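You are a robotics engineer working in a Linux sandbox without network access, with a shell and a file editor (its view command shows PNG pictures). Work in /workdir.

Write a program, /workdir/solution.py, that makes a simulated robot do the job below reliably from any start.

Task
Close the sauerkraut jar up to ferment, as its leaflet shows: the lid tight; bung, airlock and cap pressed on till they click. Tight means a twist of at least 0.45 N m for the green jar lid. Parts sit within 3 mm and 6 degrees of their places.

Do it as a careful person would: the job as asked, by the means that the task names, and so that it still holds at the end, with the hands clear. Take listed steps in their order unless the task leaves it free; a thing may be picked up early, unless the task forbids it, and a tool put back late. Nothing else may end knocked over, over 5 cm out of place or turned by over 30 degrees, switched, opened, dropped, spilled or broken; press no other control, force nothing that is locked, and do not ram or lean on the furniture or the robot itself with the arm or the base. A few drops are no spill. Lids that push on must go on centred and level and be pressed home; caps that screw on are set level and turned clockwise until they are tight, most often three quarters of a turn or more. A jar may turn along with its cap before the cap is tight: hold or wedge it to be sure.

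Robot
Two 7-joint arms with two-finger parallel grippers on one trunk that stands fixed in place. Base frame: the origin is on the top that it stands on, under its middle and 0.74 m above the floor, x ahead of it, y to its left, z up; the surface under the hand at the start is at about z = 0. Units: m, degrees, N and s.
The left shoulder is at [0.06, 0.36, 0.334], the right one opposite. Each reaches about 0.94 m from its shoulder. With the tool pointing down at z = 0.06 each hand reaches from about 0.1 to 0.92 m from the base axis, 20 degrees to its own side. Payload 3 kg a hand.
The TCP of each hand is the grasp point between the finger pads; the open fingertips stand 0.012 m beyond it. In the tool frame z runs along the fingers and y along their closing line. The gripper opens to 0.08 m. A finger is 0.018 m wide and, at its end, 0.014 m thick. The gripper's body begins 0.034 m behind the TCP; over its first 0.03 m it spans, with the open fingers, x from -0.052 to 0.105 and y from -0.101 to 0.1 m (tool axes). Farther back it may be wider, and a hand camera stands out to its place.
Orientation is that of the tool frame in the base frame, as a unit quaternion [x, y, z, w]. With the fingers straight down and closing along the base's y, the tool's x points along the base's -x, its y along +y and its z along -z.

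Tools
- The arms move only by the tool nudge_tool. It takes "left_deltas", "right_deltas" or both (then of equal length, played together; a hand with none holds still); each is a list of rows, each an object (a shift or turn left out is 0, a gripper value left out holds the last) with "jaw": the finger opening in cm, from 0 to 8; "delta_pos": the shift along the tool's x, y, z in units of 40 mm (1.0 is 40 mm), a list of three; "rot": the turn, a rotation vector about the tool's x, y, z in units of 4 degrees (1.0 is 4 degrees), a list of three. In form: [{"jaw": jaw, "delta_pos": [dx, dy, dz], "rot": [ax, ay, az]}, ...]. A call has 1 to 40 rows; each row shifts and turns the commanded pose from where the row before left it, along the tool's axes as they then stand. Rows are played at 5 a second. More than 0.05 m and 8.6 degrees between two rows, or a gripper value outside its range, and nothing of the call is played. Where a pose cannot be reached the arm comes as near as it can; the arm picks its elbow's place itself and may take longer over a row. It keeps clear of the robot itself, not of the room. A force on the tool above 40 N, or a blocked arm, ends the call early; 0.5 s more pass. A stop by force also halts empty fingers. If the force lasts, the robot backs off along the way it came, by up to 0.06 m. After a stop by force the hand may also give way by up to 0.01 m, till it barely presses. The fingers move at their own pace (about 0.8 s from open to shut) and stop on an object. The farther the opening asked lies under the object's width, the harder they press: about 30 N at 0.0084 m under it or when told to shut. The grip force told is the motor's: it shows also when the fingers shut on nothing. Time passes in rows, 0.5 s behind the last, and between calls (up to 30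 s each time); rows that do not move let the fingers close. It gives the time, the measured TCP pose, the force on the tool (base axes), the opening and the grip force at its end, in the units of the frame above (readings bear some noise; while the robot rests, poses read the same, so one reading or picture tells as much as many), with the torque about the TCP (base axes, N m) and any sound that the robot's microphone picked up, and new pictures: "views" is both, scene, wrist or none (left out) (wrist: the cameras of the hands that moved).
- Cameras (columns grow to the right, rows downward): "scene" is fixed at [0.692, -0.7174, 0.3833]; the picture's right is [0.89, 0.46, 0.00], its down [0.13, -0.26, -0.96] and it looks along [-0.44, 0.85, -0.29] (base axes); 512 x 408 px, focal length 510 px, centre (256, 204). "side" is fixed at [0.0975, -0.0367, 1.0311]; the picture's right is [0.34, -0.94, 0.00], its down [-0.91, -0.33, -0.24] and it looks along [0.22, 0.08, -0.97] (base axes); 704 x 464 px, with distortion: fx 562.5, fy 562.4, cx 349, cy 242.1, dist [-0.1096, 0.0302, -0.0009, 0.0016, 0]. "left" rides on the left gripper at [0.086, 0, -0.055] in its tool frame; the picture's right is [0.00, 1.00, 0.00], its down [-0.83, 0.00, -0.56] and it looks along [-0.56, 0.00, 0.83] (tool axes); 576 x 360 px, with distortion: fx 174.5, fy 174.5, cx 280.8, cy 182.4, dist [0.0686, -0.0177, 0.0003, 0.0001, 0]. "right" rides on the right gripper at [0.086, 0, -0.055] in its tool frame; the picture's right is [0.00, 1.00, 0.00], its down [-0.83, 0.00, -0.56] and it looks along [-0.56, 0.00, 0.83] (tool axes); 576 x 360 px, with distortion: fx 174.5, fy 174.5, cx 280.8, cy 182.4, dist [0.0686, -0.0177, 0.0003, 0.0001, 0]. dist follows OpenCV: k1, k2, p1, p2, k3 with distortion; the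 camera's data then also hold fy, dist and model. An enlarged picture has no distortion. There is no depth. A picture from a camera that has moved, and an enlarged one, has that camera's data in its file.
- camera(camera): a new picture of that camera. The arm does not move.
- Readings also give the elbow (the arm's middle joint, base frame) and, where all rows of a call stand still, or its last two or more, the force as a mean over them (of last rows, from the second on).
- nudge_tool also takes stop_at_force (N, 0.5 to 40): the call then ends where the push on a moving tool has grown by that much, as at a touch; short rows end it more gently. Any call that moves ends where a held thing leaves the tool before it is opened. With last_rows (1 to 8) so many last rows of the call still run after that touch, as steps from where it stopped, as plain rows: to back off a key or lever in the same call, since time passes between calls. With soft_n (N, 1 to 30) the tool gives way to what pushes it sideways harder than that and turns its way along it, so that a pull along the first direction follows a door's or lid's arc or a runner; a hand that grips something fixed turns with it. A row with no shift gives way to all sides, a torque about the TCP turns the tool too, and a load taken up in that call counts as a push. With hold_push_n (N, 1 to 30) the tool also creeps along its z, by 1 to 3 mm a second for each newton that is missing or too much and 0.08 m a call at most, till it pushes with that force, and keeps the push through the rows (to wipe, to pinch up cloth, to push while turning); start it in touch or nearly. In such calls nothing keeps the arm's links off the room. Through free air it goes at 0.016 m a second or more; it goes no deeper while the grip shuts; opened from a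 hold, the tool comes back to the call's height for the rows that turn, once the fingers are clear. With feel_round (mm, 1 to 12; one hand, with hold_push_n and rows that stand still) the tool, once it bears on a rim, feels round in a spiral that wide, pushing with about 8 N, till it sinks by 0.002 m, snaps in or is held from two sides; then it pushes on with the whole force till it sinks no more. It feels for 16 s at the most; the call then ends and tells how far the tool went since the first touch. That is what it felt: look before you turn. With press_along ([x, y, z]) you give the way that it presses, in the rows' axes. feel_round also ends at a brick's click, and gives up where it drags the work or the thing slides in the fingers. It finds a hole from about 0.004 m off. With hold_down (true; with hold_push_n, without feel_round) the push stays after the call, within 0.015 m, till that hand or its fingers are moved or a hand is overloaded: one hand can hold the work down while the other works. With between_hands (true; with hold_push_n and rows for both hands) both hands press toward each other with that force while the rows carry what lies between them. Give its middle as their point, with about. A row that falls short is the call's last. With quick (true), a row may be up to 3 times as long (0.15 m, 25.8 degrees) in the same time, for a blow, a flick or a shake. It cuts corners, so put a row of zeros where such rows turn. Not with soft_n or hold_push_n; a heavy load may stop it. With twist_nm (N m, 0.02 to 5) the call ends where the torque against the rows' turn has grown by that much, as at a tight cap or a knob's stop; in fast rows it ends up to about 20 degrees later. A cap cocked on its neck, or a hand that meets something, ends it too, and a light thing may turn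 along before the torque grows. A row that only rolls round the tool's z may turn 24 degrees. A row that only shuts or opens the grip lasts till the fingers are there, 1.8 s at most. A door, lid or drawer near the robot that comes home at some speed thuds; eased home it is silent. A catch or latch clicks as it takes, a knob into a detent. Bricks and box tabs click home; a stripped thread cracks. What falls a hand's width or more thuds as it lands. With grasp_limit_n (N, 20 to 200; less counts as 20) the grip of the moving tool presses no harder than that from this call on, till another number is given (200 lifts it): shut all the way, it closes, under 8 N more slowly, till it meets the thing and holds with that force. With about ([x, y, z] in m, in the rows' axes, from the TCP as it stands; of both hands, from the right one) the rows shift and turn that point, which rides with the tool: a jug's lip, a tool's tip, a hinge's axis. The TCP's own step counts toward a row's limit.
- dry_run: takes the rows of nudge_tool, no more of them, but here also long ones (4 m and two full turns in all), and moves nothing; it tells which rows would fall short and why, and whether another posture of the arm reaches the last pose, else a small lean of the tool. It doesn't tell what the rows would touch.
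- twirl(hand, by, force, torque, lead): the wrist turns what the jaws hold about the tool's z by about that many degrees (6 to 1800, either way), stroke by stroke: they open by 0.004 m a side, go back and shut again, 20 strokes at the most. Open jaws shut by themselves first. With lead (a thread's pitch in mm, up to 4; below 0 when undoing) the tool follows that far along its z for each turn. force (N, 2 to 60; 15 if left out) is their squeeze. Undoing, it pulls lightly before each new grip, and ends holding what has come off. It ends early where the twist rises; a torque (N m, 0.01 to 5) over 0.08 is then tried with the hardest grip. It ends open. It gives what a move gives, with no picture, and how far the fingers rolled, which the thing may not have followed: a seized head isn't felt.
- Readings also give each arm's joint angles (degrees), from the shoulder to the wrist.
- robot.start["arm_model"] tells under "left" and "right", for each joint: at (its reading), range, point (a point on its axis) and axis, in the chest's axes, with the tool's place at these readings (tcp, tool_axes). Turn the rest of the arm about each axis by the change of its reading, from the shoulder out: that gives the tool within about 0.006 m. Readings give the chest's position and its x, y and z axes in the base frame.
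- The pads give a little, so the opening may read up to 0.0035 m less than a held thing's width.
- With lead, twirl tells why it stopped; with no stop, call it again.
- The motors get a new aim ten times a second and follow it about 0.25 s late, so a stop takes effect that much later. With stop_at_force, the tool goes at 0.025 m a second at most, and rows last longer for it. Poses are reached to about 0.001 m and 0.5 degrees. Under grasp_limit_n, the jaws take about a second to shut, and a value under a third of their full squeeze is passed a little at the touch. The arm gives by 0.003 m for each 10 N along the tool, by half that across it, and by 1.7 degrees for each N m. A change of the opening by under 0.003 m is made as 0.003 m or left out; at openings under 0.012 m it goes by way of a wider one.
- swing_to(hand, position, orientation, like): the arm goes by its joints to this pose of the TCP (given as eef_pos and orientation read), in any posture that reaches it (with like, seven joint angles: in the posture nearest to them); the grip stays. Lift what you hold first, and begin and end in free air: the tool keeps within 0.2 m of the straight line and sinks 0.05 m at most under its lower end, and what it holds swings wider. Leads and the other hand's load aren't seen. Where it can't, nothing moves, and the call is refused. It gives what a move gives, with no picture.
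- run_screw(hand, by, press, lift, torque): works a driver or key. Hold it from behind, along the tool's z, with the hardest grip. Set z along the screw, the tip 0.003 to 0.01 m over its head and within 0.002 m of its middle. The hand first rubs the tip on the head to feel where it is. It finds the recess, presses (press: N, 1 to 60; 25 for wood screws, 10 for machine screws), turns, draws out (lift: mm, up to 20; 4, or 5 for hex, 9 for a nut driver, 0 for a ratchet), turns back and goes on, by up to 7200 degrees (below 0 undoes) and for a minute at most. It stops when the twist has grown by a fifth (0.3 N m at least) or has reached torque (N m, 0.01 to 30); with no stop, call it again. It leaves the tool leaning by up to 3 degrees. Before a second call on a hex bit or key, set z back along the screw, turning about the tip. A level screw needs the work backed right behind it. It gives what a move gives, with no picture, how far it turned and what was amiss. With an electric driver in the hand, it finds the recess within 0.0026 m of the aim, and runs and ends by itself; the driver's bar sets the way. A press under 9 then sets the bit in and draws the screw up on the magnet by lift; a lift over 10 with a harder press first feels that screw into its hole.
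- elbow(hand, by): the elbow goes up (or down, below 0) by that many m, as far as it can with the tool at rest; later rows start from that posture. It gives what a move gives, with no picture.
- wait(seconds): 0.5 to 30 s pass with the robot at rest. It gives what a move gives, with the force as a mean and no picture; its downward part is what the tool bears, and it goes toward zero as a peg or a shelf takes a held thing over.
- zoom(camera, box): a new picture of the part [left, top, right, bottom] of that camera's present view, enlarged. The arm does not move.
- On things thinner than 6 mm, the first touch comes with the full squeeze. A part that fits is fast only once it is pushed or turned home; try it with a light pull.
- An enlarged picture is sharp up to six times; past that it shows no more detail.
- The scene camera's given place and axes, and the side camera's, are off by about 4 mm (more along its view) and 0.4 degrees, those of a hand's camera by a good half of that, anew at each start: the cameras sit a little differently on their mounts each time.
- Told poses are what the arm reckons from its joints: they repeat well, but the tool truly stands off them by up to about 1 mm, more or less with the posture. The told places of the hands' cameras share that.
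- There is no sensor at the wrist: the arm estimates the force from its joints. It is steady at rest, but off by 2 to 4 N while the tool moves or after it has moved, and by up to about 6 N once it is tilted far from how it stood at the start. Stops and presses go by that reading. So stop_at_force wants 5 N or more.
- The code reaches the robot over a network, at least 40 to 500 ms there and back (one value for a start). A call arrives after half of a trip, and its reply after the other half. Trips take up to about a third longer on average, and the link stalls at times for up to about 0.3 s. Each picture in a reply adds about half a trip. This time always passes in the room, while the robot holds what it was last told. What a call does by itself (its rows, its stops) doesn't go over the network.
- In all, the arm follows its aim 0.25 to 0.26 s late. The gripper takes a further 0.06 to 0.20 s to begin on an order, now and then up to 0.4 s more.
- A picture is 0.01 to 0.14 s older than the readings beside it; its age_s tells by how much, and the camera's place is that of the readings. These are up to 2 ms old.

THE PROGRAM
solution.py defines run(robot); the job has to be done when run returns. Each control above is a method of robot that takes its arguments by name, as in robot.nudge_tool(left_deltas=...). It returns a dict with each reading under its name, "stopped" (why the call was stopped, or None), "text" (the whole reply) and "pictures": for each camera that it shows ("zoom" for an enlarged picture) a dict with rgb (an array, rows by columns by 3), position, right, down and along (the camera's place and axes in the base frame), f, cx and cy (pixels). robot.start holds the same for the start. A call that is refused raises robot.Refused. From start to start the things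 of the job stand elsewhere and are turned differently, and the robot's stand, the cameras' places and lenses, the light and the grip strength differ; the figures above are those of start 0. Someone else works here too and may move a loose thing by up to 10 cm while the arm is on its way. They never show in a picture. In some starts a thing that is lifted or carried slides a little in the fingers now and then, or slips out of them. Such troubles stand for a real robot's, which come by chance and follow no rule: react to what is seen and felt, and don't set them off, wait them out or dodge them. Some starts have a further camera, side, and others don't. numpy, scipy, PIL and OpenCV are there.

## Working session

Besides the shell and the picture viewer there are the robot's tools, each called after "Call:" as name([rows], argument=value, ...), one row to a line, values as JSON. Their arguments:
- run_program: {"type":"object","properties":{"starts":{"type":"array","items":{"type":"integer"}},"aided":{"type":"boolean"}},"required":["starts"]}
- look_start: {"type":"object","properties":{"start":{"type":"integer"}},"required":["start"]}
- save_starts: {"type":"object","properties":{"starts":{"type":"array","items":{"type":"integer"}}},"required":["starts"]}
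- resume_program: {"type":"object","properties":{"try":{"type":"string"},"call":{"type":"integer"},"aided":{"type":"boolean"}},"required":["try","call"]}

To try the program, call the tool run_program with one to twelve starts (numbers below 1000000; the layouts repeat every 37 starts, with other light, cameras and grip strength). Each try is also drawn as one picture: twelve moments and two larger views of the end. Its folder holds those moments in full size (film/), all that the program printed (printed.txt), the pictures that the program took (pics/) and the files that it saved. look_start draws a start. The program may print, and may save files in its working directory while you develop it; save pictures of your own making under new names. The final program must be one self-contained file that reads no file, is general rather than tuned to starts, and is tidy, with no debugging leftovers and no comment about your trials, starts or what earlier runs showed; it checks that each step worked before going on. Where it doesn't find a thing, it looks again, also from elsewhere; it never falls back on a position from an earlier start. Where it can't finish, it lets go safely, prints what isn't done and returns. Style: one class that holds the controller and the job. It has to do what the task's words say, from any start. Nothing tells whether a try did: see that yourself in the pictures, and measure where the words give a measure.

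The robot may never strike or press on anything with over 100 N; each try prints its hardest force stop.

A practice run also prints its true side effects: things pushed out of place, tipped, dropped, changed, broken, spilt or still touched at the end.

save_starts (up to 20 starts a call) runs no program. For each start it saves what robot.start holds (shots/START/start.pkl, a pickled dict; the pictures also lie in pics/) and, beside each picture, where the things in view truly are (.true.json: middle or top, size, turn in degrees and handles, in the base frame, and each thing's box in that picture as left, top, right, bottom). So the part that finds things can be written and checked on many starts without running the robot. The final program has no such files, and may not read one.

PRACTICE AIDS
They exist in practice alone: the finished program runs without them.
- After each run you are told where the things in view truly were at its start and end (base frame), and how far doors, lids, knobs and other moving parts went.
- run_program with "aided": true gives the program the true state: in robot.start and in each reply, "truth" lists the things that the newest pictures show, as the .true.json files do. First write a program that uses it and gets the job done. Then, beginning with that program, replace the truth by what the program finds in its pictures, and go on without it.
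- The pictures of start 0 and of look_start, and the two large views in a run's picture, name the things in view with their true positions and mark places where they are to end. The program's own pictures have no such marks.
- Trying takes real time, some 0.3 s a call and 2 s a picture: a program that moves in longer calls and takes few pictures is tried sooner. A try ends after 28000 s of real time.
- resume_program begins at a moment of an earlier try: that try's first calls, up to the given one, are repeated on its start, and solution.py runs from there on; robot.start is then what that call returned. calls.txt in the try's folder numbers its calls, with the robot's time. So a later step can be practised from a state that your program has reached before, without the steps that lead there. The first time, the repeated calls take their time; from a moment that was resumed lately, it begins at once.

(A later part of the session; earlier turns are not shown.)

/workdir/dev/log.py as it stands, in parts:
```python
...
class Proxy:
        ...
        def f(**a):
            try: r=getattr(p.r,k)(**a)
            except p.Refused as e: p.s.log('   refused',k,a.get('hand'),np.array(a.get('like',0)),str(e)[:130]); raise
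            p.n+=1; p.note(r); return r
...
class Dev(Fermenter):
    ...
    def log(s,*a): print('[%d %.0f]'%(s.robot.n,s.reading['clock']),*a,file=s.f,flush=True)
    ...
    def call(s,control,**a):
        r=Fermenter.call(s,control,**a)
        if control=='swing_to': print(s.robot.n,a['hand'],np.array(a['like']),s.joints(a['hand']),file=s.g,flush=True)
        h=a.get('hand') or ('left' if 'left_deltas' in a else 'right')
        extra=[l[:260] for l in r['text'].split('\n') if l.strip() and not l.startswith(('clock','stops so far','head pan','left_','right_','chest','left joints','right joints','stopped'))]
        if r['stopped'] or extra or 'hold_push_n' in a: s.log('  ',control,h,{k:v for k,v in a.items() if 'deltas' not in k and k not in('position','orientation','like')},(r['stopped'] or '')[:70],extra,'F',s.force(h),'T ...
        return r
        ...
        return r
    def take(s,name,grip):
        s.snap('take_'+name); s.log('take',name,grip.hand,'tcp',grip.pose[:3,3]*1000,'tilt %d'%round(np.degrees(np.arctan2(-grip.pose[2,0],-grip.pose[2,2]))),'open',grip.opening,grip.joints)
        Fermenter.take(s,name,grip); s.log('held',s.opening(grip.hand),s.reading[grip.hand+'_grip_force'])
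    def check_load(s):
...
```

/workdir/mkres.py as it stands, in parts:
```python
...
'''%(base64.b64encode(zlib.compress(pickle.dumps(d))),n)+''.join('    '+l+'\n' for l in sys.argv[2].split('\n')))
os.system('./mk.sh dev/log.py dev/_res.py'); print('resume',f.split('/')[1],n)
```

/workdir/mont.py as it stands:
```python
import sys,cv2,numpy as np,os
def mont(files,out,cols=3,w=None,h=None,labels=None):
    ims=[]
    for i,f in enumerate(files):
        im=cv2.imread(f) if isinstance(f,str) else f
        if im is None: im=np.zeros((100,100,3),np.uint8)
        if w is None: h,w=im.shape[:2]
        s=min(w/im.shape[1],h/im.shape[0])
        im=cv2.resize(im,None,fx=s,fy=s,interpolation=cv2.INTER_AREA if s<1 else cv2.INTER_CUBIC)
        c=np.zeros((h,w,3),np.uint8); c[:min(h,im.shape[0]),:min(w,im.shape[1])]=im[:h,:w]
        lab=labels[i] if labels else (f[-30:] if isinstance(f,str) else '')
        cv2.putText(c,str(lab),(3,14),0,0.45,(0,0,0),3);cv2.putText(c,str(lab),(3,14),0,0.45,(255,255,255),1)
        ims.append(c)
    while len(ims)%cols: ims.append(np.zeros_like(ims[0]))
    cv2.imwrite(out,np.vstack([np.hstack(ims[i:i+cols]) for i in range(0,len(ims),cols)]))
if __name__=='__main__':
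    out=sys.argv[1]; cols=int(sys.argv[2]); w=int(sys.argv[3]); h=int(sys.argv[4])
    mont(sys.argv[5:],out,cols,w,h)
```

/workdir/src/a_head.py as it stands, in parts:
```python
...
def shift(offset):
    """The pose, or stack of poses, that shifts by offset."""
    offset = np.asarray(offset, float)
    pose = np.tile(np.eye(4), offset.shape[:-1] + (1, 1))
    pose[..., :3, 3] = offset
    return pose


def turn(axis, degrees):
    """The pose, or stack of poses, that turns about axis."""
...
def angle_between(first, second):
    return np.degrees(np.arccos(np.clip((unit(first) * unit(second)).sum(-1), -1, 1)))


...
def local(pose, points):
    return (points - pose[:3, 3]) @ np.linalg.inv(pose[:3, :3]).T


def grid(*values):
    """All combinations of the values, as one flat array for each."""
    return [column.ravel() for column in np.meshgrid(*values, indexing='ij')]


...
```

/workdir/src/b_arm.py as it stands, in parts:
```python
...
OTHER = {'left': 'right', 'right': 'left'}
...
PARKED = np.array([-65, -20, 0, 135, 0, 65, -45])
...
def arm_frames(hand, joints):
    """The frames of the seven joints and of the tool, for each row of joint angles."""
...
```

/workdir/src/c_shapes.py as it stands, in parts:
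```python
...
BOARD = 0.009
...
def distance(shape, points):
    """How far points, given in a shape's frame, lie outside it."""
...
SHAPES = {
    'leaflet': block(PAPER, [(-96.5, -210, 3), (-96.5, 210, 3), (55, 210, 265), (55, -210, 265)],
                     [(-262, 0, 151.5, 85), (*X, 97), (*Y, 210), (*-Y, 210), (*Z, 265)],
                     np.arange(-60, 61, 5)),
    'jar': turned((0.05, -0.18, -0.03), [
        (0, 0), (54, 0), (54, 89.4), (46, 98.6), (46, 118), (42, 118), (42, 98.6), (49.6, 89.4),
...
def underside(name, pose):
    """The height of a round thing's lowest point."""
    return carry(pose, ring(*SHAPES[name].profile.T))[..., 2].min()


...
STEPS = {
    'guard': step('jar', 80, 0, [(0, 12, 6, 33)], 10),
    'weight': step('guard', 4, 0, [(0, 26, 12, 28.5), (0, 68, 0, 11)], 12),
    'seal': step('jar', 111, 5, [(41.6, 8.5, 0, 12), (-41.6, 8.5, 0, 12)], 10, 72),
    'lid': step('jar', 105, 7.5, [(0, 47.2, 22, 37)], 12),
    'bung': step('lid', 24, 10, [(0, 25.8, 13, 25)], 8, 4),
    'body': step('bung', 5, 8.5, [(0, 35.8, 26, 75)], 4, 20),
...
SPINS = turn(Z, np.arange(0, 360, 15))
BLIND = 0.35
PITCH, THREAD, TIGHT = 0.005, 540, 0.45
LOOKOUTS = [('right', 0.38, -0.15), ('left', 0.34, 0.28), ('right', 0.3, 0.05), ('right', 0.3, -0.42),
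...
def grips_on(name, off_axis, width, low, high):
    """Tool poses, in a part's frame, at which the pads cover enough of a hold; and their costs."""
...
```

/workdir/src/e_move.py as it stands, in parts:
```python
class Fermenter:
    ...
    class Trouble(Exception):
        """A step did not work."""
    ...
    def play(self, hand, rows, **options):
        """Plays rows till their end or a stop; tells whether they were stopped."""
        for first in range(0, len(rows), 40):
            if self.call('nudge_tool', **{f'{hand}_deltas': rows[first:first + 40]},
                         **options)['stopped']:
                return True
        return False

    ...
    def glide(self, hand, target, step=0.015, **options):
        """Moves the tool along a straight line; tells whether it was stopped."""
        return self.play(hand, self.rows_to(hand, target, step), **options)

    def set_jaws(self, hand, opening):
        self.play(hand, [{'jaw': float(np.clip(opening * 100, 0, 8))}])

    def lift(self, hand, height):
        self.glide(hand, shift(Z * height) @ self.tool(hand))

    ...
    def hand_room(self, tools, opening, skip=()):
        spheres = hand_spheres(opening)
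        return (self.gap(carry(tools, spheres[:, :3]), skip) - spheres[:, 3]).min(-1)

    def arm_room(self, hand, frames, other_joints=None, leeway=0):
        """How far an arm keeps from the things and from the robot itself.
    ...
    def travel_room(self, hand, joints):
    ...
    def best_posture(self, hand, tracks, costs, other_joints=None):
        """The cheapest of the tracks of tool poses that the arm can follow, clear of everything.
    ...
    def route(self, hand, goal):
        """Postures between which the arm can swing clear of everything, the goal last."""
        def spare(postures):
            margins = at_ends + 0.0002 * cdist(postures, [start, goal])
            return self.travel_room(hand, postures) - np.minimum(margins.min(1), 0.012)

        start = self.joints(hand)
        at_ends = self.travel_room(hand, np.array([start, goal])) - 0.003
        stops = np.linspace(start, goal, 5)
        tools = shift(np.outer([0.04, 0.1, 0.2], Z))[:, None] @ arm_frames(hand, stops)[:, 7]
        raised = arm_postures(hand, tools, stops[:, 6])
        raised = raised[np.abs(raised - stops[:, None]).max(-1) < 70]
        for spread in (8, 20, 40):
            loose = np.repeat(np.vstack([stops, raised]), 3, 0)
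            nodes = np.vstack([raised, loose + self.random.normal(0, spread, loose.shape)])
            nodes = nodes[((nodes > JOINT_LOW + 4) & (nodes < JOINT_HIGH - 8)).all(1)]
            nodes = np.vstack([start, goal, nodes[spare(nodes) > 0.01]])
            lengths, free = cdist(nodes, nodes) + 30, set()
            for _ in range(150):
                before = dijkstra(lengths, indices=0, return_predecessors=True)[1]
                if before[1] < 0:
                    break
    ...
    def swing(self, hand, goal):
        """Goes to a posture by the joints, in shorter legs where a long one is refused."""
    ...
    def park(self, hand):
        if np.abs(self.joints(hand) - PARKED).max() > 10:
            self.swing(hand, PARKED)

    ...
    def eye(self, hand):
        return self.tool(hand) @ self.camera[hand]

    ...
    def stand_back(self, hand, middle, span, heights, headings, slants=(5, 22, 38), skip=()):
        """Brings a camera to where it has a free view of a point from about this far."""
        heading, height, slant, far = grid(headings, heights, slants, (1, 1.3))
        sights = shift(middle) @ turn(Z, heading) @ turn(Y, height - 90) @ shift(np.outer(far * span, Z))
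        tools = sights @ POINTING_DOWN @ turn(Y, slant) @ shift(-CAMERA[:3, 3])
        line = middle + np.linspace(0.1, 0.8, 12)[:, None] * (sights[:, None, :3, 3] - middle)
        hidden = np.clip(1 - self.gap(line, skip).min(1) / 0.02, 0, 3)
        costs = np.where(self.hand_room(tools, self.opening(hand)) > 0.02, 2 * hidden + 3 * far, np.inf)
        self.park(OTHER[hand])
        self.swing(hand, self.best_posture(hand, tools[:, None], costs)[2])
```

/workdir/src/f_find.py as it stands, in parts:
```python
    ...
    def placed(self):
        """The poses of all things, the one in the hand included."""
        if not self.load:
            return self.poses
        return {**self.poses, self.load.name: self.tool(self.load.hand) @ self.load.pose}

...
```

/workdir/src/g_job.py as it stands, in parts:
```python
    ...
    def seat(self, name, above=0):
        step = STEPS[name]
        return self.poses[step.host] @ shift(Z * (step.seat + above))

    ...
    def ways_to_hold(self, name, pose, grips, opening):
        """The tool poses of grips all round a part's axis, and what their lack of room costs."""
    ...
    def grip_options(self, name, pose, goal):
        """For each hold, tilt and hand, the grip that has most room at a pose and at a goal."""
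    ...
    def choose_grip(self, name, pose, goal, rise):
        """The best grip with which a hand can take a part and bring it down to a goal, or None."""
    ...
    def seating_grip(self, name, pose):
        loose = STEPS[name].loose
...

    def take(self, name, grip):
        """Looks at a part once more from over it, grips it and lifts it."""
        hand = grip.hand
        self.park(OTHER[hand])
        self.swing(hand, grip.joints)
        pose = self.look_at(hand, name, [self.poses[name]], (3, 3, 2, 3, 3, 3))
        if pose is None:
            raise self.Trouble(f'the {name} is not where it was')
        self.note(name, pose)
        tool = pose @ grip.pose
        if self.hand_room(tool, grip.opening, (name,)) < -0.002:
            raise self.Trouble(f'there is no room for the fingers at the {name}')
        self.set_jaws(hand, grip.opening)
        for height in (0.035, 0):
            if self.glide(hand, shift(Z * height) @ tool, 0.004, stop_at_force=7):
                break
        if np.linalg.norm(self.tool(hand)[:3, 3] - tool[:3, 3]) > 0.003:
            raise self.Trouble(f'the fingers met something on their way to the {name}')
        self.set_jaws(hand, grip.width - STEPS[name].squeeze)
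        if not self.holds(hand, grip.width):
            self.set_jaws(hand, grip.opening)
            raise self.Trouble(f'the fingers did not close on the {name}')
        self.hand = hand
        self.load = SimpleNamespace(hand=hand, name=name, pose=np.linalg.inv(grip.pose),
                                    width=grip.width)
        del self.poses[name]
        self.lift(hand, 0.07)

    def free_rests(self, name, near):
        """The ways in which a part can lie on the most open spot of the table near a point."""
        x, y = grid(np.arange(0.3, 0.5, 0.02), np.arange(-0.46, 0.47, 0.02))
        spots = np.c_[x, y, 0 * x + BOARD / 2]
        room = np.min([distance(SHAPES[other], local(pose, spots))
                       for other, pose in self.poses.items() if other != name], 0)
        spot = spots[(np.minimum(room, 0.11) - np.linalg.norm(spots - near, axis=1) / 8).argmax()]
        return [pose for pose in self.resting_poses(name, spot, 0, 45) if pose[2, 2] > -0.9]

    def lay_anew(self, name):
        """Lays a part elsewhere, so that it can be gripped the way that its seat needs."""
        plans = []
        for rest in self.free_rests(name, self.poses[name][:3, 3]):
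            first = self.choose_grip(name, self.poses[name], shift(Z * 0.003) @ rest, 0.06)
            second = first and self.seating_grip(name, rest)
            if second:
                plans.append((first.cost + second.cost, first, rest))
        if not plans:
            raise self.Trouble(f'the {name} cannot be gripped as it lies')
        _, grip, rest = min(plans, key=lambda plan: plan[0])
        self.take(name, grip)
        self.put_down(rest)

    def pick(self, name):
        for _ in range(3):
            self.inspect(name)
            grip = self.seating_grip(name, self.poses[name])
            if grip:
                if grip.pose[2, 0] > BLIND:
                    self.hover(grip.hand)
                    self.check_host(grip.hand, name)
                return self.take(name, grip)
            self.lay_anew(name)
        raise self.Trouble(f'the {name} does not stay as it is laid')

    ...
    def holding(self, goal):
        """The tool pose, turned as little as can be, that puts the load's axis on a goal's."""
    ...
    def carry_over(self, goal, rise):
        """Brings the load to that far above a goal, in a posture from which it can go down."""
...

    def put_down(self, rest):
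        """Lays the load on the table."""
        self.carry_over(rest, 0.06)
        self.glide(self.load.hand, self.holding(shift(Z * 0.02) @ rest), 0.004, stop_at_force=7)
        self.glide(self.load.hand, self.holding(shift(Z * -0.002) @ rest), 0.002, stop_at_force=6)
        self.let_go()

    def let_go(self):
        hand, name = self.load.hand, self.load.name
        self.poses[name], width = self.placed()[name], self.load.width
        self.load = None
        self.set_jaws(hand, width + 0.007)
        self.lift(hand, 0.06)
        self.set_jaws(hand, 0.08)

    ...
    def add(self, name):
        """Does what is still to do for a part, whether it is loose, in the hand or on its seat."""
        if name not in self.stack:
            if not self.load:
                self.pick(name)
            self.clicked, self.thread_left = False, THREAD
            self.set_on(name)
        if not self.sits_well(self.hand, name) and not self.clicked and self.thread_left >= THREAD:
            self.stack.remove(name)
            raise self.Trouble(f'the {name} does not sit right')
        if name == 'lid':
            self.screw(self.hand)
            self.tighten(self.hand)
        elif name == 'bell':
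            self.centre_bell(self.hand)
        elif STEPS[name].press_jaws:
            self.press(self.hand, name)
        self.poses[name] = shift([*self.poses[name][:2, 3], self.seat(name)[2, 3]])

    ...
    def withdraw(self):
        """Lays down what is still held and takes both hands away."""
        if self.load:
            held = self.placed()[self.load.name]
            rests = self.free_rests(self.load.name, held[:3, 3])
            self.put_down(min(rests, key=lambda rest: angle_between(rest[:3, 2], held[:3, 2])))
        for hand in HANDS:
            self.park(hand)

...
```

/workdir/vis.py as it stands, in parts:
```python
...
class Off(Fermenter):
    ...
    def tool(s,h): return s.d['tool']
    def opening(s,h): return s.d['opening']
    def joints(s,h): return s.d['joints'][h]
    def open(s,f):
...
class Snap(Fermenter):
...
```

View /workdir/m.png

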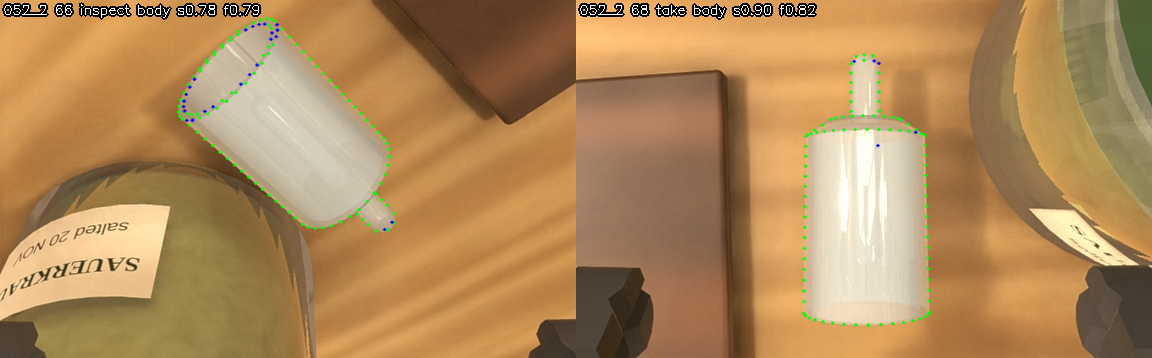

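```bash
cd /workdir; ls runs/052_start11/s3*; ./lg 052_start11 200 | sed -n '/302 472. ===/,/317 521/p'; grep "^3[01][0-9]" runs/052_start11/swings.txt; cat > t21.py <<'E'
from vis import *
o=Snap('runs/052_start11/s317_add_body.pkl')
print({k:(v[:3,3]*1000).round() for k,v in o.poses.items()}); print(o.opening('right'),o.joints('right'),o.tool('right'),o.placed()['body'])
print(o.travel_room('right',o.joints('right')[None]), o.arm_room('right',arm_frames('right',o.joints('right'))))
o=Snap('runs/052_start11/s307_take_body.pkl')
print(o.poses['body'])
for r in o.free_rests('body',o.poses['body'][:3,3]):
    t=time.time(); f=o.choose_grip('body',o.poses['body'],shift(Z*.003)@r,.06); s=f and o.seating_grip('body',r)
    print((r[:3,3]*1000).round(),r[:3,2],f and (f.hand,round(f.cost,1),f.joints),s and (s.hand,round(s.cost,1)),'%.1f'%(time.time()-t))
E
OMP_NUM_THREADS=1 python t21.py
```

```text
runs/052_start11/s302_add_body.pkl
runs/052_start11/s307_take_body.pkl
runs/052_start11/s317_add_body.pkl
[302 472] === add body
[307 481] v65 inspect body OK sup 0.74 fill 0.81 at [248.7 -75.3  18.6] tilt 89.0 err [-1.3 -1.3  0.6] 90 1.0s
[307 481] * LAY ANEW body
[307 481] take body right tcp [-5.9  1.3 25. ] tilt 90 open 0.047799999999999995 [ 35.4  -0.7  24.3 162.2 -28.   28.5  58. ]
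[311 508] v66 take body OK sup 0.70 fill 0.82 at [247.9 -74.6  18.9] tilt 90.4 err [-2.1 -0.6  0.9] 90 0.1s
[316 517] held 0.035 29.5
[316 517] * TROUBLE Trouble('the right arm has no free way') 
[317 521] === add body
303 left [-65. -20.   0. 135.   0.  65. -45.] [-67.5 -20.    2.5 134.9   1.   65.1 -45.8]
304 right [-22.6 -13.2  19.2 148.7   2.2  48.9 -29.6] [-22.6 -13.3  19.4 148.8   2.   48.8 -29.1]
305 right [ 19.9  -6.6  38.7 162.4   4.4  32.7 -14. ] [ 17.9  -7.   41.  162.5   5.   32.6 -14.4]
308 right [ 26.6  -3.9  32.6 162.4 -11.4  30.5  21.8] [ 24.   -4.   35.3 162.5 -10.6  30.2  21.3]
309 right [ 35.4  -0.7  24.3 162.2 -28.   28.5  58. ] [ 21.6  -0.9  38.1 162.3 -27.4  28.3  57.7]
318 right [ 27.  -17.6  31.  157.8  -2.9  41.   41.8] [ 25.2 -17.9  32.9 157.6  -1.9  41.2  40.8]
319 right [ 25.3  -0.1 -12.7 155.9 -70.3   8.6  52.4] [ 18.4  -0.1  -5.7 156.  -69.5   8.8  52. ]
{'leaflet': array([589., -60.,   0.]), 'jar': array([338., -33.,   0.]), 'cap': array([ 246., -288.,    4.]), 'bell': array([ 344., -230.,    9.]), 'small board': array([ 272., -249.,   -1.]), 'stand': array([ 309., -292.,    9.]), 'large board': array([322., 188.,  -0.]), 'guard': array([338., -33.,  80.]), 'weight': array([337., -33.,  84.]), 'seal': array([338., -33., 111.]), 'lid': array([338., -33., 105.]), 'bung': array([338., -34., 129.])}
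0.035 [ 29.4 -17.6  35.8 162.2  -2.6  41.5  37.1] [[-0.88 -0.46  0.11  0.23]
 [-0.47  0.85 -0.23 -0.08]
 [ 0.01 -0.26 -0.97  0.16]
 [ 0.    0.    0.    1.  ]] [[ 0.01 -0.47  0.88  0.21]
 [-0.04  0.88  0.47 -0.09]
 [-1.   -0.04 -0.01  0.16]
 [ 0.    0.    0.    1.  ]]
[0.02] [0.04]
[[ 0.04 -0.46  0.89  0.22]
 [-0.03  0.89  0.46 -0.09]
 [-1.   -0.04  0.02  0.02]
 [ 0.    0.    0.    1.  ]]
[ 268. -440.    3.] [0.86 0.   0.51] None None 0.4
[ 280. -466.    3.] [0.52 0.68 0.51] None None 0.3
[ 308. -471.    3.] [-0.22  0.83  0.51] ('right', np.float64(13.3), array([ 35.41,  -0.71,  24.3 , 162.24, -27.97,  28.5 ,  58.  ])) ('right', np.float64(10.5)) 1.5
[ 330. -452.    3.] [-0.79  0.33  0.51] ('right', np.float64(13.1), array([ 35.41,  -0.71,  24.3 , 162.24, -27.97,  28.5 ,  58.  ])) ('right', np.float64(10.4)) 1.3
[ 328. -424.    3.] [-0.75 -0.42  0.51] ('right', np.float64(14.7), array([ 35.41,  -0.71,  24.3 , 162.24, -27.97,  28.5 ,  58.  ])) ('right', np.float64(10.2)) 1.3
[ 304. -408.    3.] [-0.12 -0.85  0.51] None None 0.3
[ 277. -417.    3.] [ 0.6  -0.61  0.51] None None 0.3
[ 262. -440.   18.] [1. 0. 0.] ('right', np.float64(17.3), array([ 35.41,  -0.71,  24.3 , 162.24, -27.97,  28.5 ,  58.  ])) ('right', np.float64(12.1)) 1.3
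[ 273. -467.   18.] [0.71 0.71 0.  ] ('right', np.float64(16.2), array([ 35.41,  -0.71,  24.3 , 162.24, -27.97,  28.5 ,  58.  ])) ('right', np.float64(12.4)) 1.4
[ 300. -478.   18.] [0. 1. 0.] ('right', np.float64(15.8), array([ 35.41,  -0.71,  24.3 , 162.24, -27.97,  28.5 ,  58.  ])) ('right', np.float64(14.7)) 1.3
[ 327. -467.   18.] [-0.71  0.71  0.  ] ('right', np.float64(15.4), array([ 35.41,  -0.71,  24.3 , 162.24, -27.97,  28.5 ,  58.  ])) None 1.3
[ 337. -440.   18.] [-1.  0.  0.] ('right', np.float64(15.0), array([ 35.41,  -0.71,  24.3 , 162.24, -27.97,  28.5 ,  58.  ])) None 1.1
[ 327. -413.   18.] [-0.71 -0.71  0.  ] ('right', np.float64(15.8), array([ 35.41,  -0.71,  24.3 , 162.24, -27.97,  28.5 ,  58.  ])) ('right', np.float64(14.8)) 1.3
[ 300. -402.   18.] [-0. -1.  0.] ('right', np.float64(16.2), array([ 35.41,  -0.71,  24.3 , 162.24, -27.97,  28.5 ,  58.  ])) ('right', np.float64(13.2)) 1.3
[ 273. -413.   18.] [ 0.71 -0.71  0.  ] ('right', np.float64(16.6), array([ 35.41,  -0.71,  24.3 , 162.24, -27.97,  28.5 ,  58.  ])) ('right', np.float64(12.2)) 1.4
```

View /workdir/runs/052_start11/film.png

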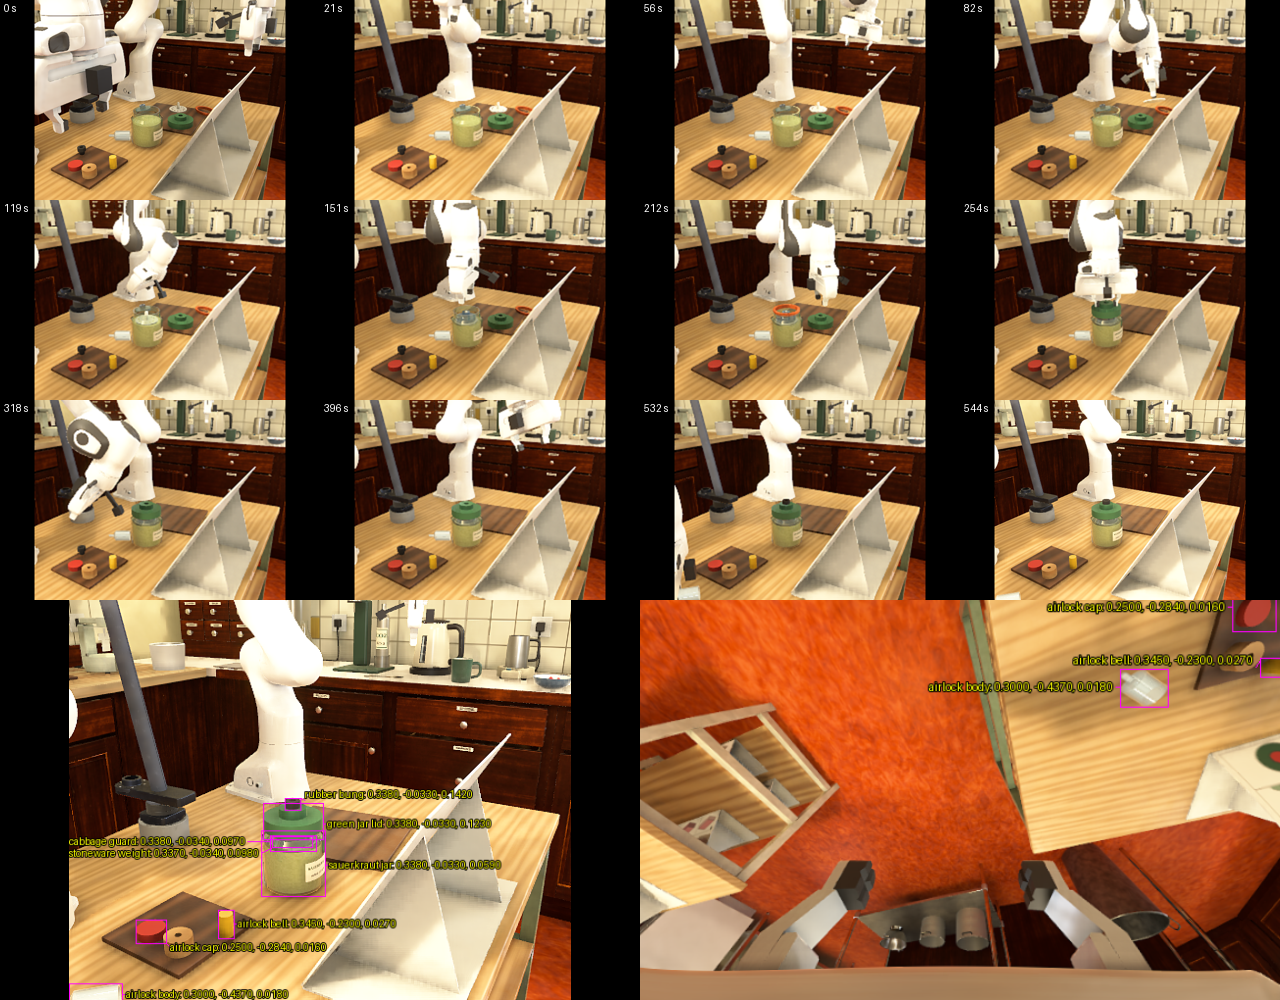

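```bash
cd /workdir; rm -rf src_old3; cp -r src src_old3; python - <<'E'
import re
def sub(f,a,b):
    s=open('src/'+f).read(); assert s.count(a)==1,(f,a,s.count(a)); open('src/'+f,'w').write(s.replace(a,b))
sub('e_move.py',"""        at_ends = self.travel_room(hand, np.array([start, goal])) - 0.003
        stops = np.linspace(start, goal, 5)
""","""        at_ends = self.travel_room(hand, np.array([start, goal])) - 0.003
        stops = np.linspace(start, goal, 5)
""")
sub('e_move.py',"""        for spread in (8, 20, 40):
            loose""","""        for spread in (8, 20, 40, 30) if at_ends[1] > -0.003 else ():
            loose""")
sub('e_move.py',"""    def set_jaws(self, hand, opening):
        self.play(hand, [{'jaw': float(np.clip(opening * 100, 0, 8))}])
""","""    def set_jaws(self, hand, opening):
        for _ in range(2):
            if not self.play(hand, [{'jaw': float(np.clip(opening * 100, 0, 8))}]):
                return
""")
sub('g_job.py',"""        self.park(OTHER[hand])
        self.swing(hand, grip.joints)
""","""        self.park(OTHER[hand])
        if self.hand_room(arm_frames(hand, grip.joints)[0, 7], 0.08) < 0.012:
            self.set_jaws(hand, grip.opening)
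        self.swing(hand, grip.joints)
""")
sub('g_job.py',"""        self.load = SimpleNamespace(hand=hand, name=name, pose=np.linalg.inv(grip.pose),
                                    width=grip.width)
""","""        self.load = SimpleNamespace(hand=hand, name=name, pose=np.linalg.inv(grip.pose),
                                    width=grip.width, tries_left=tries)
""")
sub('g_job.py',"""    def take(self, name, grip):
        \"\"\"Looks at a part once more from over it, grips it and lifts it.\"\"\"""","""    def take(self, name, grip, tries):
        \"\"\"Looks at a part once more, grips it and lifts it, for so many tries at its seat.\"\"\"""")
s=open('src/g_job.py').read()
a=s.index("    def free_rests("); b=s.index("    def pick(")
s=s[:a]+'''    def free_rests(self, name, near):
        """Poses, upright or on its side, at which a part can be let go just over open table."""
        shape = SHAPES[name]
        x, y = grid(np.arange(0.3, 0.53, 0.02), np.arange(-0.42, 0.47, 0.02))
        spots = np.c_[x, y, 0 * x + BOARD / 2]
        room = np.min([distance(SHAPES[other], local(pose, spots))
                       for other, pose in self.poses.items() if other != name], 0)
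        merits = np.minimum(room, 0.11) - np.linalg.norm(spots - near, axis=1) / 8
        merits[room < shape.reach + 0.01] = -np.inf
        ways = [np.eye(4)] * int(shape.rests[0][0] < 1) + list(SPINS[::3] @ turn(Y, 90))
        for _ in range(3):
            spot = spots[merits.argmax()]
            if np.isfinite(merits.max()):
                for pose in shift(spot) @ ways @ shift(-shape.middle):
                    yield shift(Z * (DROP - underside(name, pose))) @ pose
            merits[np.linalg.norm(spots - spot, axis=1) < 0.09] = -np.inf

    def lay_anew(self, name):
        """Lays a part elsewhere, so that it can be gripped the way that its seat needs."""
        plans = []
        for rest in self.free_rests(name, self.poses[name][:3, 3]):
            first = self.choose_grip(name, self.poses[name], rest, 0.05)
            second = first and self.seating_grip(name, shift(Z * -DROP) @ rest)
            if second:
                plans.append((first.cost + second.cost, first, rest))
        if not plans:
            raise self.Trouble(f'the {name} cannot be gripped as it lies')
        plans.sort(key=lambda plan: plan[0])
        self.take(name, plans[0][1], 0)
        self.put_down([rest for _, _, rest in plans])

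'''+s[b:]
a=s.index("    def put_down("); b=s.index("    def let_go(")
s=s[:a]+'''    def put_down(self, rests=None):
        """Lays the load on the table, at the first of the rests that the arm can bring it to."""
        hand, name = self.load.hand, self.load.name
        held = self.placed()[name]
        for rest in rests or sorted(self.free_rests(name, held[:3, 3]),
                                    key=lambda rest: angle_between(rest[:3, 2], held[:3, 2])):
            try:
                self.carry_over(rest, 0.05)
            except self.Trouble:
                if not self.load or self.reading['stopped']:
                    raise
                continue
            tool = self.holding(rest)
            depth = min(DROP + 0.002, self.hand_room(tool, self.load.width + 0.007) - 0.001)
            self.glide(hand, shift(Z * -depth) @ tool, 0.002, stop_at_force=6)
            return self.let_go()
        raise self.Trouble(f'there is no place to lay the {name} down')

'''+s[b:]
open('src/g_job.py','w').write(s)
sub('g_job.py',"return self.take(name, grip)","return self.take(name, grip, 3)")
sub('g_job.py',"""            if not self.load:
                self.pick(name)
            self.clicked, self.thread_left = False, THREAD
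""","""            if self.load and not self.load.tries_left:
                self.put_down()
            if not self.load:
                self.pick(name)
            self.load.tries_left -= 1
            self.clicked, self.thread_left = False, THREAD
""")
sub('g_job.py',"""            held = self.placed()[self.load.name]
            rests = self.free_rests(self.load.name, held[:3, 3])
            self.put_down(min(rests, key=lambda rest: angle_between(rest[:3, 2], held[:3, 2])))
""","""            self.put_down()
""")
sub('c_shapes.py',"BLIND = 0.35\n","BLIND, DROP = 0.35, 0.012\n")
sub('c_shapes.py',"[(0, 25.8, 13, 25)]","[(0, 25.8, 13, 25), (0, 17.2, 2, 13)]")
s=open('dev/log.py').read()
s=s.replace("def take(s,name,grip):","def take(s,name,grip,tries):").replace("Fermenter.take(s,name,grip)","Fermenter.take(s,name,grip,tries)")
s=s.replace("'at',s.tool(h)[:3,3]*1000)","'at',s.tool(h)[:3,3]*1000,*((s.opening(h),r[h+'_grip_force']) if 'left the' in (r['stopped'] or '') else ()))")
open('dev/log.py','w').write(s)
E
cat > t21.py <<'E'
from vis import *
o=Snap(sys.argv[1]); n=sys.argv[2]
if len(sys.argv)>3:
    d=pickle.load(open(sys.argv[3],'rb')); o.poses[n]=d['result']
print(o.poses[n])
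for r in o.free_rests(n,o.poses[n][:3,3]):
    t=time.time(); f=o.choose_grip(n,o.poses[n],r,.05); s=f and o.seating_grip(n,shift(Z*-DROP)@r)
    tl=lambda g:(round(np.degrees(np.arctan2(-g.pose[2,0],-g.pose[2,2]))),round(g.width*1000))
    print((r[:3,3]*1000).round(),r[:3,2],f and (f.hand,float(round(f.cost,1)),tl(f),f.joints.round()),s and (s.hand,float(round(s.cost,1)),tl(s)),'%.1f'%(time.time()-t))
E
export OMP_NUM_THREADS=1; python t21.py runs/052_start11/s307_take_body.pkl body;  python t21.py runs/052_start21/s216_add_bung.pkl bung
```

```text
[[ 0.04 -0.46  0.89  0.22]
 [-0.03  0.89  0.46 -0.09]
 [-1.   -0.04  0.02  0.02]
 [ 0.    0.    0.    1.  ]]
[ 423. -380.   30.] [1. 0. 0.] ('right', 12.1, (90, 36), array([ 35.,  -1.,  24., 162., -28.,  28.,  58.])) ('right', 12.2, (-90, 36)) 1.2
[ 433. -407.   30.] [0.71 0.71 0.  ] ('right', 12.0, (90, 36), array([ 35.,  -1.,  24., 162., -28.,  28.,  58.])) ('right', 12.7, (-90, 36)) 1.0
[ 460. -417.   30.] [0. 1. 0.] ('right', 12.1, (90, 36), array([ 35.,  -1.,  24., 162., -28.,  28.,  58.])) ('right', 12.1, (-90, 36)) 1.0
[ 487. -407.   30.] [-0.71  0.71  0.  ] ('right', 12.5, (90, 36), array([ 35.,  -1.,  24., 162., -28.,  28.,  58.])) ('right', 12.0, (-90, 36)) 1.1
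[ 498. -380.   30.] [-1.  0.  0.] ('right', 12.8, (90, 36), array([ 35.,  -1.,  24., 162., -28.,  28.,  58.])) ('right', 11.8, (-90, 36)) 1.1
[ 487. -353.   30.] [-0.71 -0.71  0.  ] ('right', 13.0, (90, 36), array([ 35.,  -1.,  24., 162., -28.,  28.,  58.])) ('right', 11.6, (-90, 36)) 1.1
[ 460. -342.   30.] [-0. -1.  0.] ('right', 12.6, (90, 36), array([ 35.,  -1.,  24., 162., -28.,  28.,  58.])) ('right', 11.7, (-90, 36)) 1.1
[ 433. -353.   30.] [ 0.71 -0.71  0.  ] ('right', 12.3, (90, 36), array([ 35.,  -1.,  24., 162., -28.,  28.,  58.])) ('right', 11.8, (-90, 36)) 1.0
[ 262. -420.   30.] [1. 0. 0.] None None 0.4
[ 273. -447.   30.] [0.71 0.71 0.  ] ('right', 12.6, (90, 36), array([ 35.,  -1.,  24., 162., -28.,  28.,  58.])) ('right', 12.4, (45, 36)) 1.3
[ 300. -457.   30.] [0. 1. 0.] ('right', 13.9, (90, 36), array([ 35.,  -1.,  24., 162., -28.,  28.,  58.])) ('right', 17.9, (-75, 36)) 1.2
[ 327. -447.   30.] [-0.71  0.71  0.  ] ('right', 15.6, (90, 36), array([ 35.,  -1.,  24., 162., -28.,  28.,  58.])) None 1.3
[ 337. -420.   30.] [-1.  0.  0.] ('right', 14.4, (90, 36), array([ 35.,  -1.,  24., 162., -28.,  28.,  58.])) None 1.2
[ 327. -393.   30.] [-0.71 -0.71  0.  ] ('right', 14.3, (90, 36), array([ 35.,  -1.,  24., 162., -28.,  28.,  58.])) ('right', 15.7, (-90, 36)) 1.2
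[ 300. -382.   30.] [-0. -1.  0.] ('right', 14.3, (90, 36), array([ 35.,  -1.,  24., 162., -28.,  28.,  58.])) ('right', 13.5, (60, 36)) 1.3
[ 273. -393.   30.] [ 0.71 -0.71  0.  ] ('right', 14.1, (90, 36), array([ 35.,  -1.,  24., 162., -28.,  28.,  58.])) ('right', 12.2, (45, 36)) 1.2
[262. 420.  30.] [1. 0. 0.] None None 0.5
[273. 393.  30.] [0.71 0.71 0.  ] ('right', 13.2, (90, 36), array([ 35.,  -1.,  24., 162., -28.,  28.,  58.])) ('left', 12.0, (45, 36)) 1.3
[300. 383.  30.] [0. 1. 0.] ('right', 16.4, (105, 36), array([109.,   8., -31., 168.,  58., -10.,  -8.])) ('left', 13.3, (45, 36)) 1.4
[327. 393.  30.] [-0.71  0.71  0.  ] ('right', 16.5, (105, 36), array([109.,   8., -31., 168.,  58., -10.,  -8.])) ('left', 16.0, (-90, 36)) 1.3
[337. 420.  30.] [-1.  0.  0.] ('right', 13.5, (90, 36), array([ 35.,  -1.,  24., 162., -28.,  28.,  58.])) None 1.3
[327. 447.  30.] [-0.71 -0.71  0.  ] ('right', 14.1, (90, 36), array([ 35.,  -1.,  24., 162., -28.,  28.,  58.])) None 1.2
[300. 458.  30.] [-0. -1.  0.] ('left', 16.3, (90, 36), array([ 87.,  15., -15., 151.,  12.,   1.,  88.])) None 1.3
[273. 447.  30.] [ 0.71 -0.71  0.  ] ('left', 15.0, (90, 36), array([ 87.,  15., -15., 151.,  12.,   1.,  88.])) ('left', 12.3, (45, 36)) 1.2
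[[-1.    0.04 -0.    0.45]
 [ 0.04  1.    0.   -0.06]
 [ 0.    0.   -1.    0.03]
 [ 0.    0.    0.    1.  ]]
[ 460. -400.   12.] [0. 0. 1.] None None 0.8
[ 448. -400.   25.] [1. 0. 0.] None None 0.4
[ 451. -409.   25.] [0.71 0.71 0.  ] None None 0.5
[ 460. -412.   25.] [0. 1. 0.] None None 0.4
[ 469. -409.   25.] [-0.71  0.71  0.  ] None None 0.4
[ 473. -400.   25.] [-1.  0.  0.] None None 0.4
[ 469. -391.   25.] [-0.71 -0.71  0.  ] None None 0.4
[ 460. -387.   25.] [-0. -1.  0.] None None 0.4
[ 451. -391.   25.] [ 0.71 -0.71  0.  ] None None 0.4
[440. -40.  12.] [0. 0. 1.] None None 0.8
[428. -40.  25.] [1. 0. 0.] None None 0.4
[431. -49.  25.] [0.71 0.71 0.  ] None None 0.5
[440. -52.  25.] [0. 1. 0.] None None 0.5
[449. -49.  25.] [-0.71  0.71  0.  ] None None 0.4
[453. -40.  25.] [-1.  0.  0.] None None 0.5
[449. -31.  25.] [-0.71 -0.71  0.  ] None None 0.4
[440. -27.  25.] [-0. -1.  0.] None None 0.5
[431. -31.  25.] [ 0.71 -0.71  0.  ] None None 0.4
[ 360. -420.   12.] [0. 0. 1.] None None 0.8
[ 348. -420.   25.] [1. 0. 0.] None None 0.5
[ 351. -429.   25.] [0.71 0.71 0.  ] None None 0.4
[ 360. -432.   25.] [0. 1. 0.] None None 0.4
[ 369. -429.   25.] [-0.71  0.71  0.  ] None None 0.4
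[ 373. -420.   25.] [-1.  0.  0.] None None 0.5
[ 369. -411.   25.] [-0.71 -0.71  0.  ] None None 0.4
[ 360. -408.   25.] [-0. -1.  0.] None None 0.5
[ 351. -411.   25.] [ 0.71 -0.71  0.  ] None None 0.4
```

```bash
cd /workdir; cat > t22.py <<'E'
from vis import *
o=Snap('runs/052_start21/s216_add_bung.pkl'); n='bung'
print({k:(v[:3,3]*1000).round() for k,v in o.poses.items()})
rests=list(o.free_rests(n,o.poses[n][:3,3]))
for hold in STEPS[n].holds:
    grips,tilts,costs=grips_on(n,*hold); w=hold[1]
    for tag,pose,op in (('take',o.poses[n],w+.005),('put',rests[1],w+.005),('put+8',shift(Z*.008)@rests[1],w+.005)):
        t,c=o.ways_to_hold(n,pose,grips,op); print(w,tag,np.unique(tilts[np.isfinite(c.min(1))]))
    print(np.unique(tilts))
E
python t22.py; python - <<'E'
import sys; sys.path.insert(0,'/workdir')
import cv2,glob
from mont import mont
ims=[cv2.imread(glob.glob('/workdir/shots/%d/pics/*scene.png'%i)[0]) for i in range(0,37,3)][:12]
mont(ims,'/workdir/m.png',4,320,255,[str(i) for i in range(0,37,3)])
E
```

```text
{'leaflet': array([629.,  21.,  -1.]), 'jar': array([321.,  -1.,   1.]), 'cap': array([ 283., -119.,    6.]), 'bell': array([ 369., -176.,    8.]), 'bung': array([448., -64.,  25.]), 'body': array([ 404., -300.,   18.]), 'small board': array([ 363., -183.,   -1.]), 'stand': array([ 400., -226.,    9.]), 'large board': array([379., 228.,  -0.]), 'guard': array([322.,  -1.,  81.]), 'weight': array([322.,  -1.,  85.]), 'seal': array([321.,   0., 112.]), 'lid': array([321.,  -0., 106.])}
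0.0258 take [-165 -150  150  165  180]
0.0258 put [-120 -105  -90  -75  -60  -45  -30   60   75   90  105  120  135  150]
0.0258 put+8 [-120 -105  -90  -75  -60  -45  -30   60   75   90  105  120  135  150]
[-165 -150 -135 -120 -105  -90  -75  -60  -45  -30  -15    0   15   30   45   60   75   90  105  120  135  150  165  180]
0.0172 take [-165 -150 -135  150  165  180]
0.0172 put [-120 -105  -90  -75  -60  -45  -30   60   75   90  105  120  135]
0.0172 put+8 [-120 -105  -90  -75  -60  -45  -30   60   75   90  105  120  135  150]
[-165 -150 -135 -120 -105  -90  -75  -60  -45  -30  -15   15   30   45   60   75   90  105  120  135  150  165  180]
```

View /workdir/m.png

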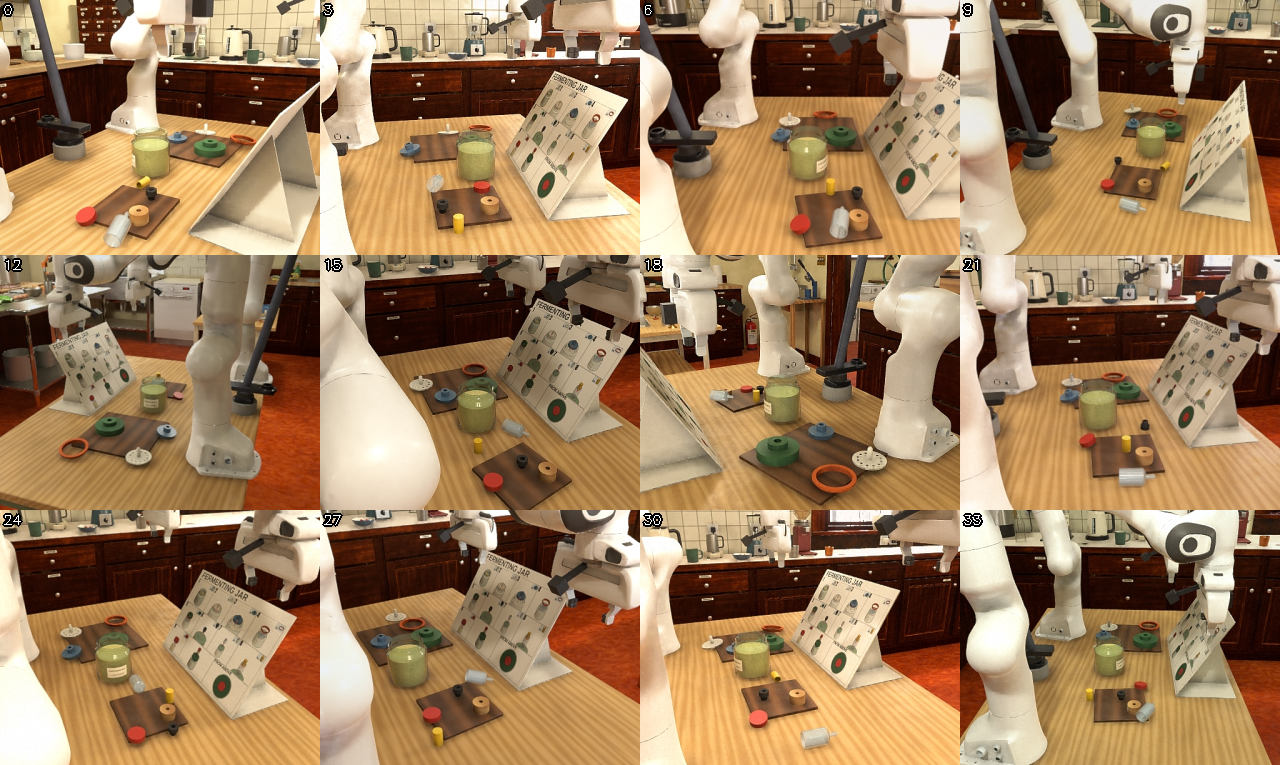

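```bash
cd /workdir; cat > t22.py <<'E'
from vis import *
o=Snap('runs/052_start21/s216_add_bung.pkl'); n='bung'
rests=list(o.free_rests(n,o.poses[n][:3,3]))
for rest in rests[1:9:3]:
  for g in o.grip_options(n,o.poses[n],rest):
    r=[]
    for tr,c,rise in ((g.takes,g.take_costs,.07),(g.puts,g.put_costs,.05)):
        try: b=o.best_posture(g.hand,shift([Z*rise,Z*0])@tr[:,None],c,PARKED); r.append((round(b[0],1),b[2].round()))
        except o.Trouble: r.append(None)
    p=np.linalg.inv(o.poses[n])@g.takes[0]
    print(g.hand,g.width,g.opening,round(np.degrees(np.arctan2(-p[2,0],-p[2,2]))),np.isfinite(g.take_costs).sum(),np.isfinite(g.put_costs).sum(),r)
E
python t22.py
```

```text
(no output)
```

```bash
cd /workdir; cat > t23.py <<'E'
from vis import *
o=Snap('runs/052_start21/s216_add_bung.pkl'); n='bung'; shape=SHAPES[n]
for tilt in (90,105):
 for drop in (.012,.018,.025):
  for h in (0,90,180,270):
    rest=shift([.46,-.4,0])@turn(Z,h)@turn(Y,tilt)@shift(-shape.middle); rest=shift(Z*(drop-underside(n,rest)))@rest
    G=list(o.grip_options(n,o.poses[n],rest)); f=o.choose_grip(n,o.poses[n],rest,.05)
    tl=lambda g:(round(np.degrees(np.arctan2(-g.pose[2,0],-g.pose[2,2]))),round(g.width*1000),(g.pose[:3,3]*1000).round())
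    print(tilt,drop,h,len(G),f and (f.hand,round(f.cost,1),tl(f),f.joints.round()))
E
python t23.py
```

```text
90 0.012 0 0 None
90 0.012 90 0 None
90 0.012 180 0 None
90 0.012 270 0 None
90 0.018 0 8 ('right', np.float64(21.3), (-150, 26, array([0., 0., 9.])), array([ -27.,   32.,   55.,  140.,   12.,   22., -104.]))
90 0.018 90 8 ('right', np.float64(17.2), (-150, 17, array([-0., -0., -2.])), array([  10.,   18.,   22.,  137.,   47.,   33., -128.]))
90 0.018 180 8 ('right', np.float64(16.8), (-150, 17, array([-0., -0., -2.])), array([  10.,   18.,   22.,  137.,   47.,   33., -128.]))
90 0.018 270 8 ('right', np.float64(16.7), (-150, 17, array([-0., -0., -2.])), array([  10.,   18.,   22.,  137.,   47.,   33., -128.]))
90 0.025 0 12 ('right', np.float64(19.7), (135, 17, array([ 0., -6., -1.])), array([ 54.,  17., -23., 142., 101.,  42.,  34.]))
90 0.025 90 12 ('right', np.float64(17.0), (-150, 17, array([-0., -0., -2.])), array([  10.,   18.,   22.,  137.,   47.,   33., -128.]))
90 0.025 180 12 ('right', np.float64(16.7), (-150, 17, array([-0., -0., -2.])), array([  10.,   18.,   22.,  137.,   47.,   33., -128.]))
90 0.025 270 8 ('right', np.float64(16.6), (-150, 17, array([-0., -0., -2.])), array([  10.,   18.,   22.,  137.,   47.,   33., -128.]))
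105 0.012 0 20 ('right', np.float64(18.0), (135, 17, array([ 0., -3., -1.])), array([ 51.,  17., -20., 142., 101.,  41.,  34.]))
105 0.012 90 20 ('right', np.float64(16.2), (135, 17, array([ 0., -3., -1.])), array([ 51.,  17., -20., 142., 101.,  41.,  34.]))
105 0.012 180 20 ('right', np.float64(16.4), (-165, 17, array([-0., -0., -1.])), array([-10.,  21.,  43., 143.,   2.,  16., -74.]))
105 0.012 270 20 ('right', np.float64(16.3), (-165, 17, array([-0., -0., -1.])), array([-10.,  21.,  43., 143.,   2.,  16., -74.]))
105 0.018 0 28 ('right', np.float64(17.8), (150, 17, array([-2.,  2., -2.])), array([ 36.,  28.,   2., 115.,  -3.,  67.,  -2.]))
105 0.018 90 28 ('right', np.float64(15.4), (150, 17, array([-2.,  2., -2.])), array([ 36.,  28.,   2., 115.,  -3.,  67.,  -2.]))
105 0.018 180 28 ('right', np.float64(15.6), (150, 17, array([-2.,  2., -2.])), array([ 36.,  28.,   2., 115.,  -3.,  67.,  -2.]))
105 0.018 270 20 ('right', np.float64(16.2), (-165, 17, array([-0., -0., -1.])), array([-10.,  21.,  43., 143.,   2.,  16., -74.]))
105 0.025 0 36 ('right', np.float64(17.0), (150, 17, array([-0., -0., -2.])), array([ 36.,  27.,   2., 116.,  -3.,  67.,  -2.]))
105 0.025 90 36 ('right', np.float64(12.6), (-180, 17, array([-1., -3.,  1.])), array([ 16.,  17.,  19., 140., -12.,  25., -56.]))
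105 0.025 180 36 ('right', np.float64(12.5), (-180, 17, array([-1., -3.,  1.])), array([ 16.,  17.,  19., 140., -12.,  25., -56.]))
105 0.025 270 36 ('right', np.float64(12.3), (-180, 17, array([-1., -3.,  1.])), array([ 16.,  17.,  19., 140., -12.,  25., -56.]))
```

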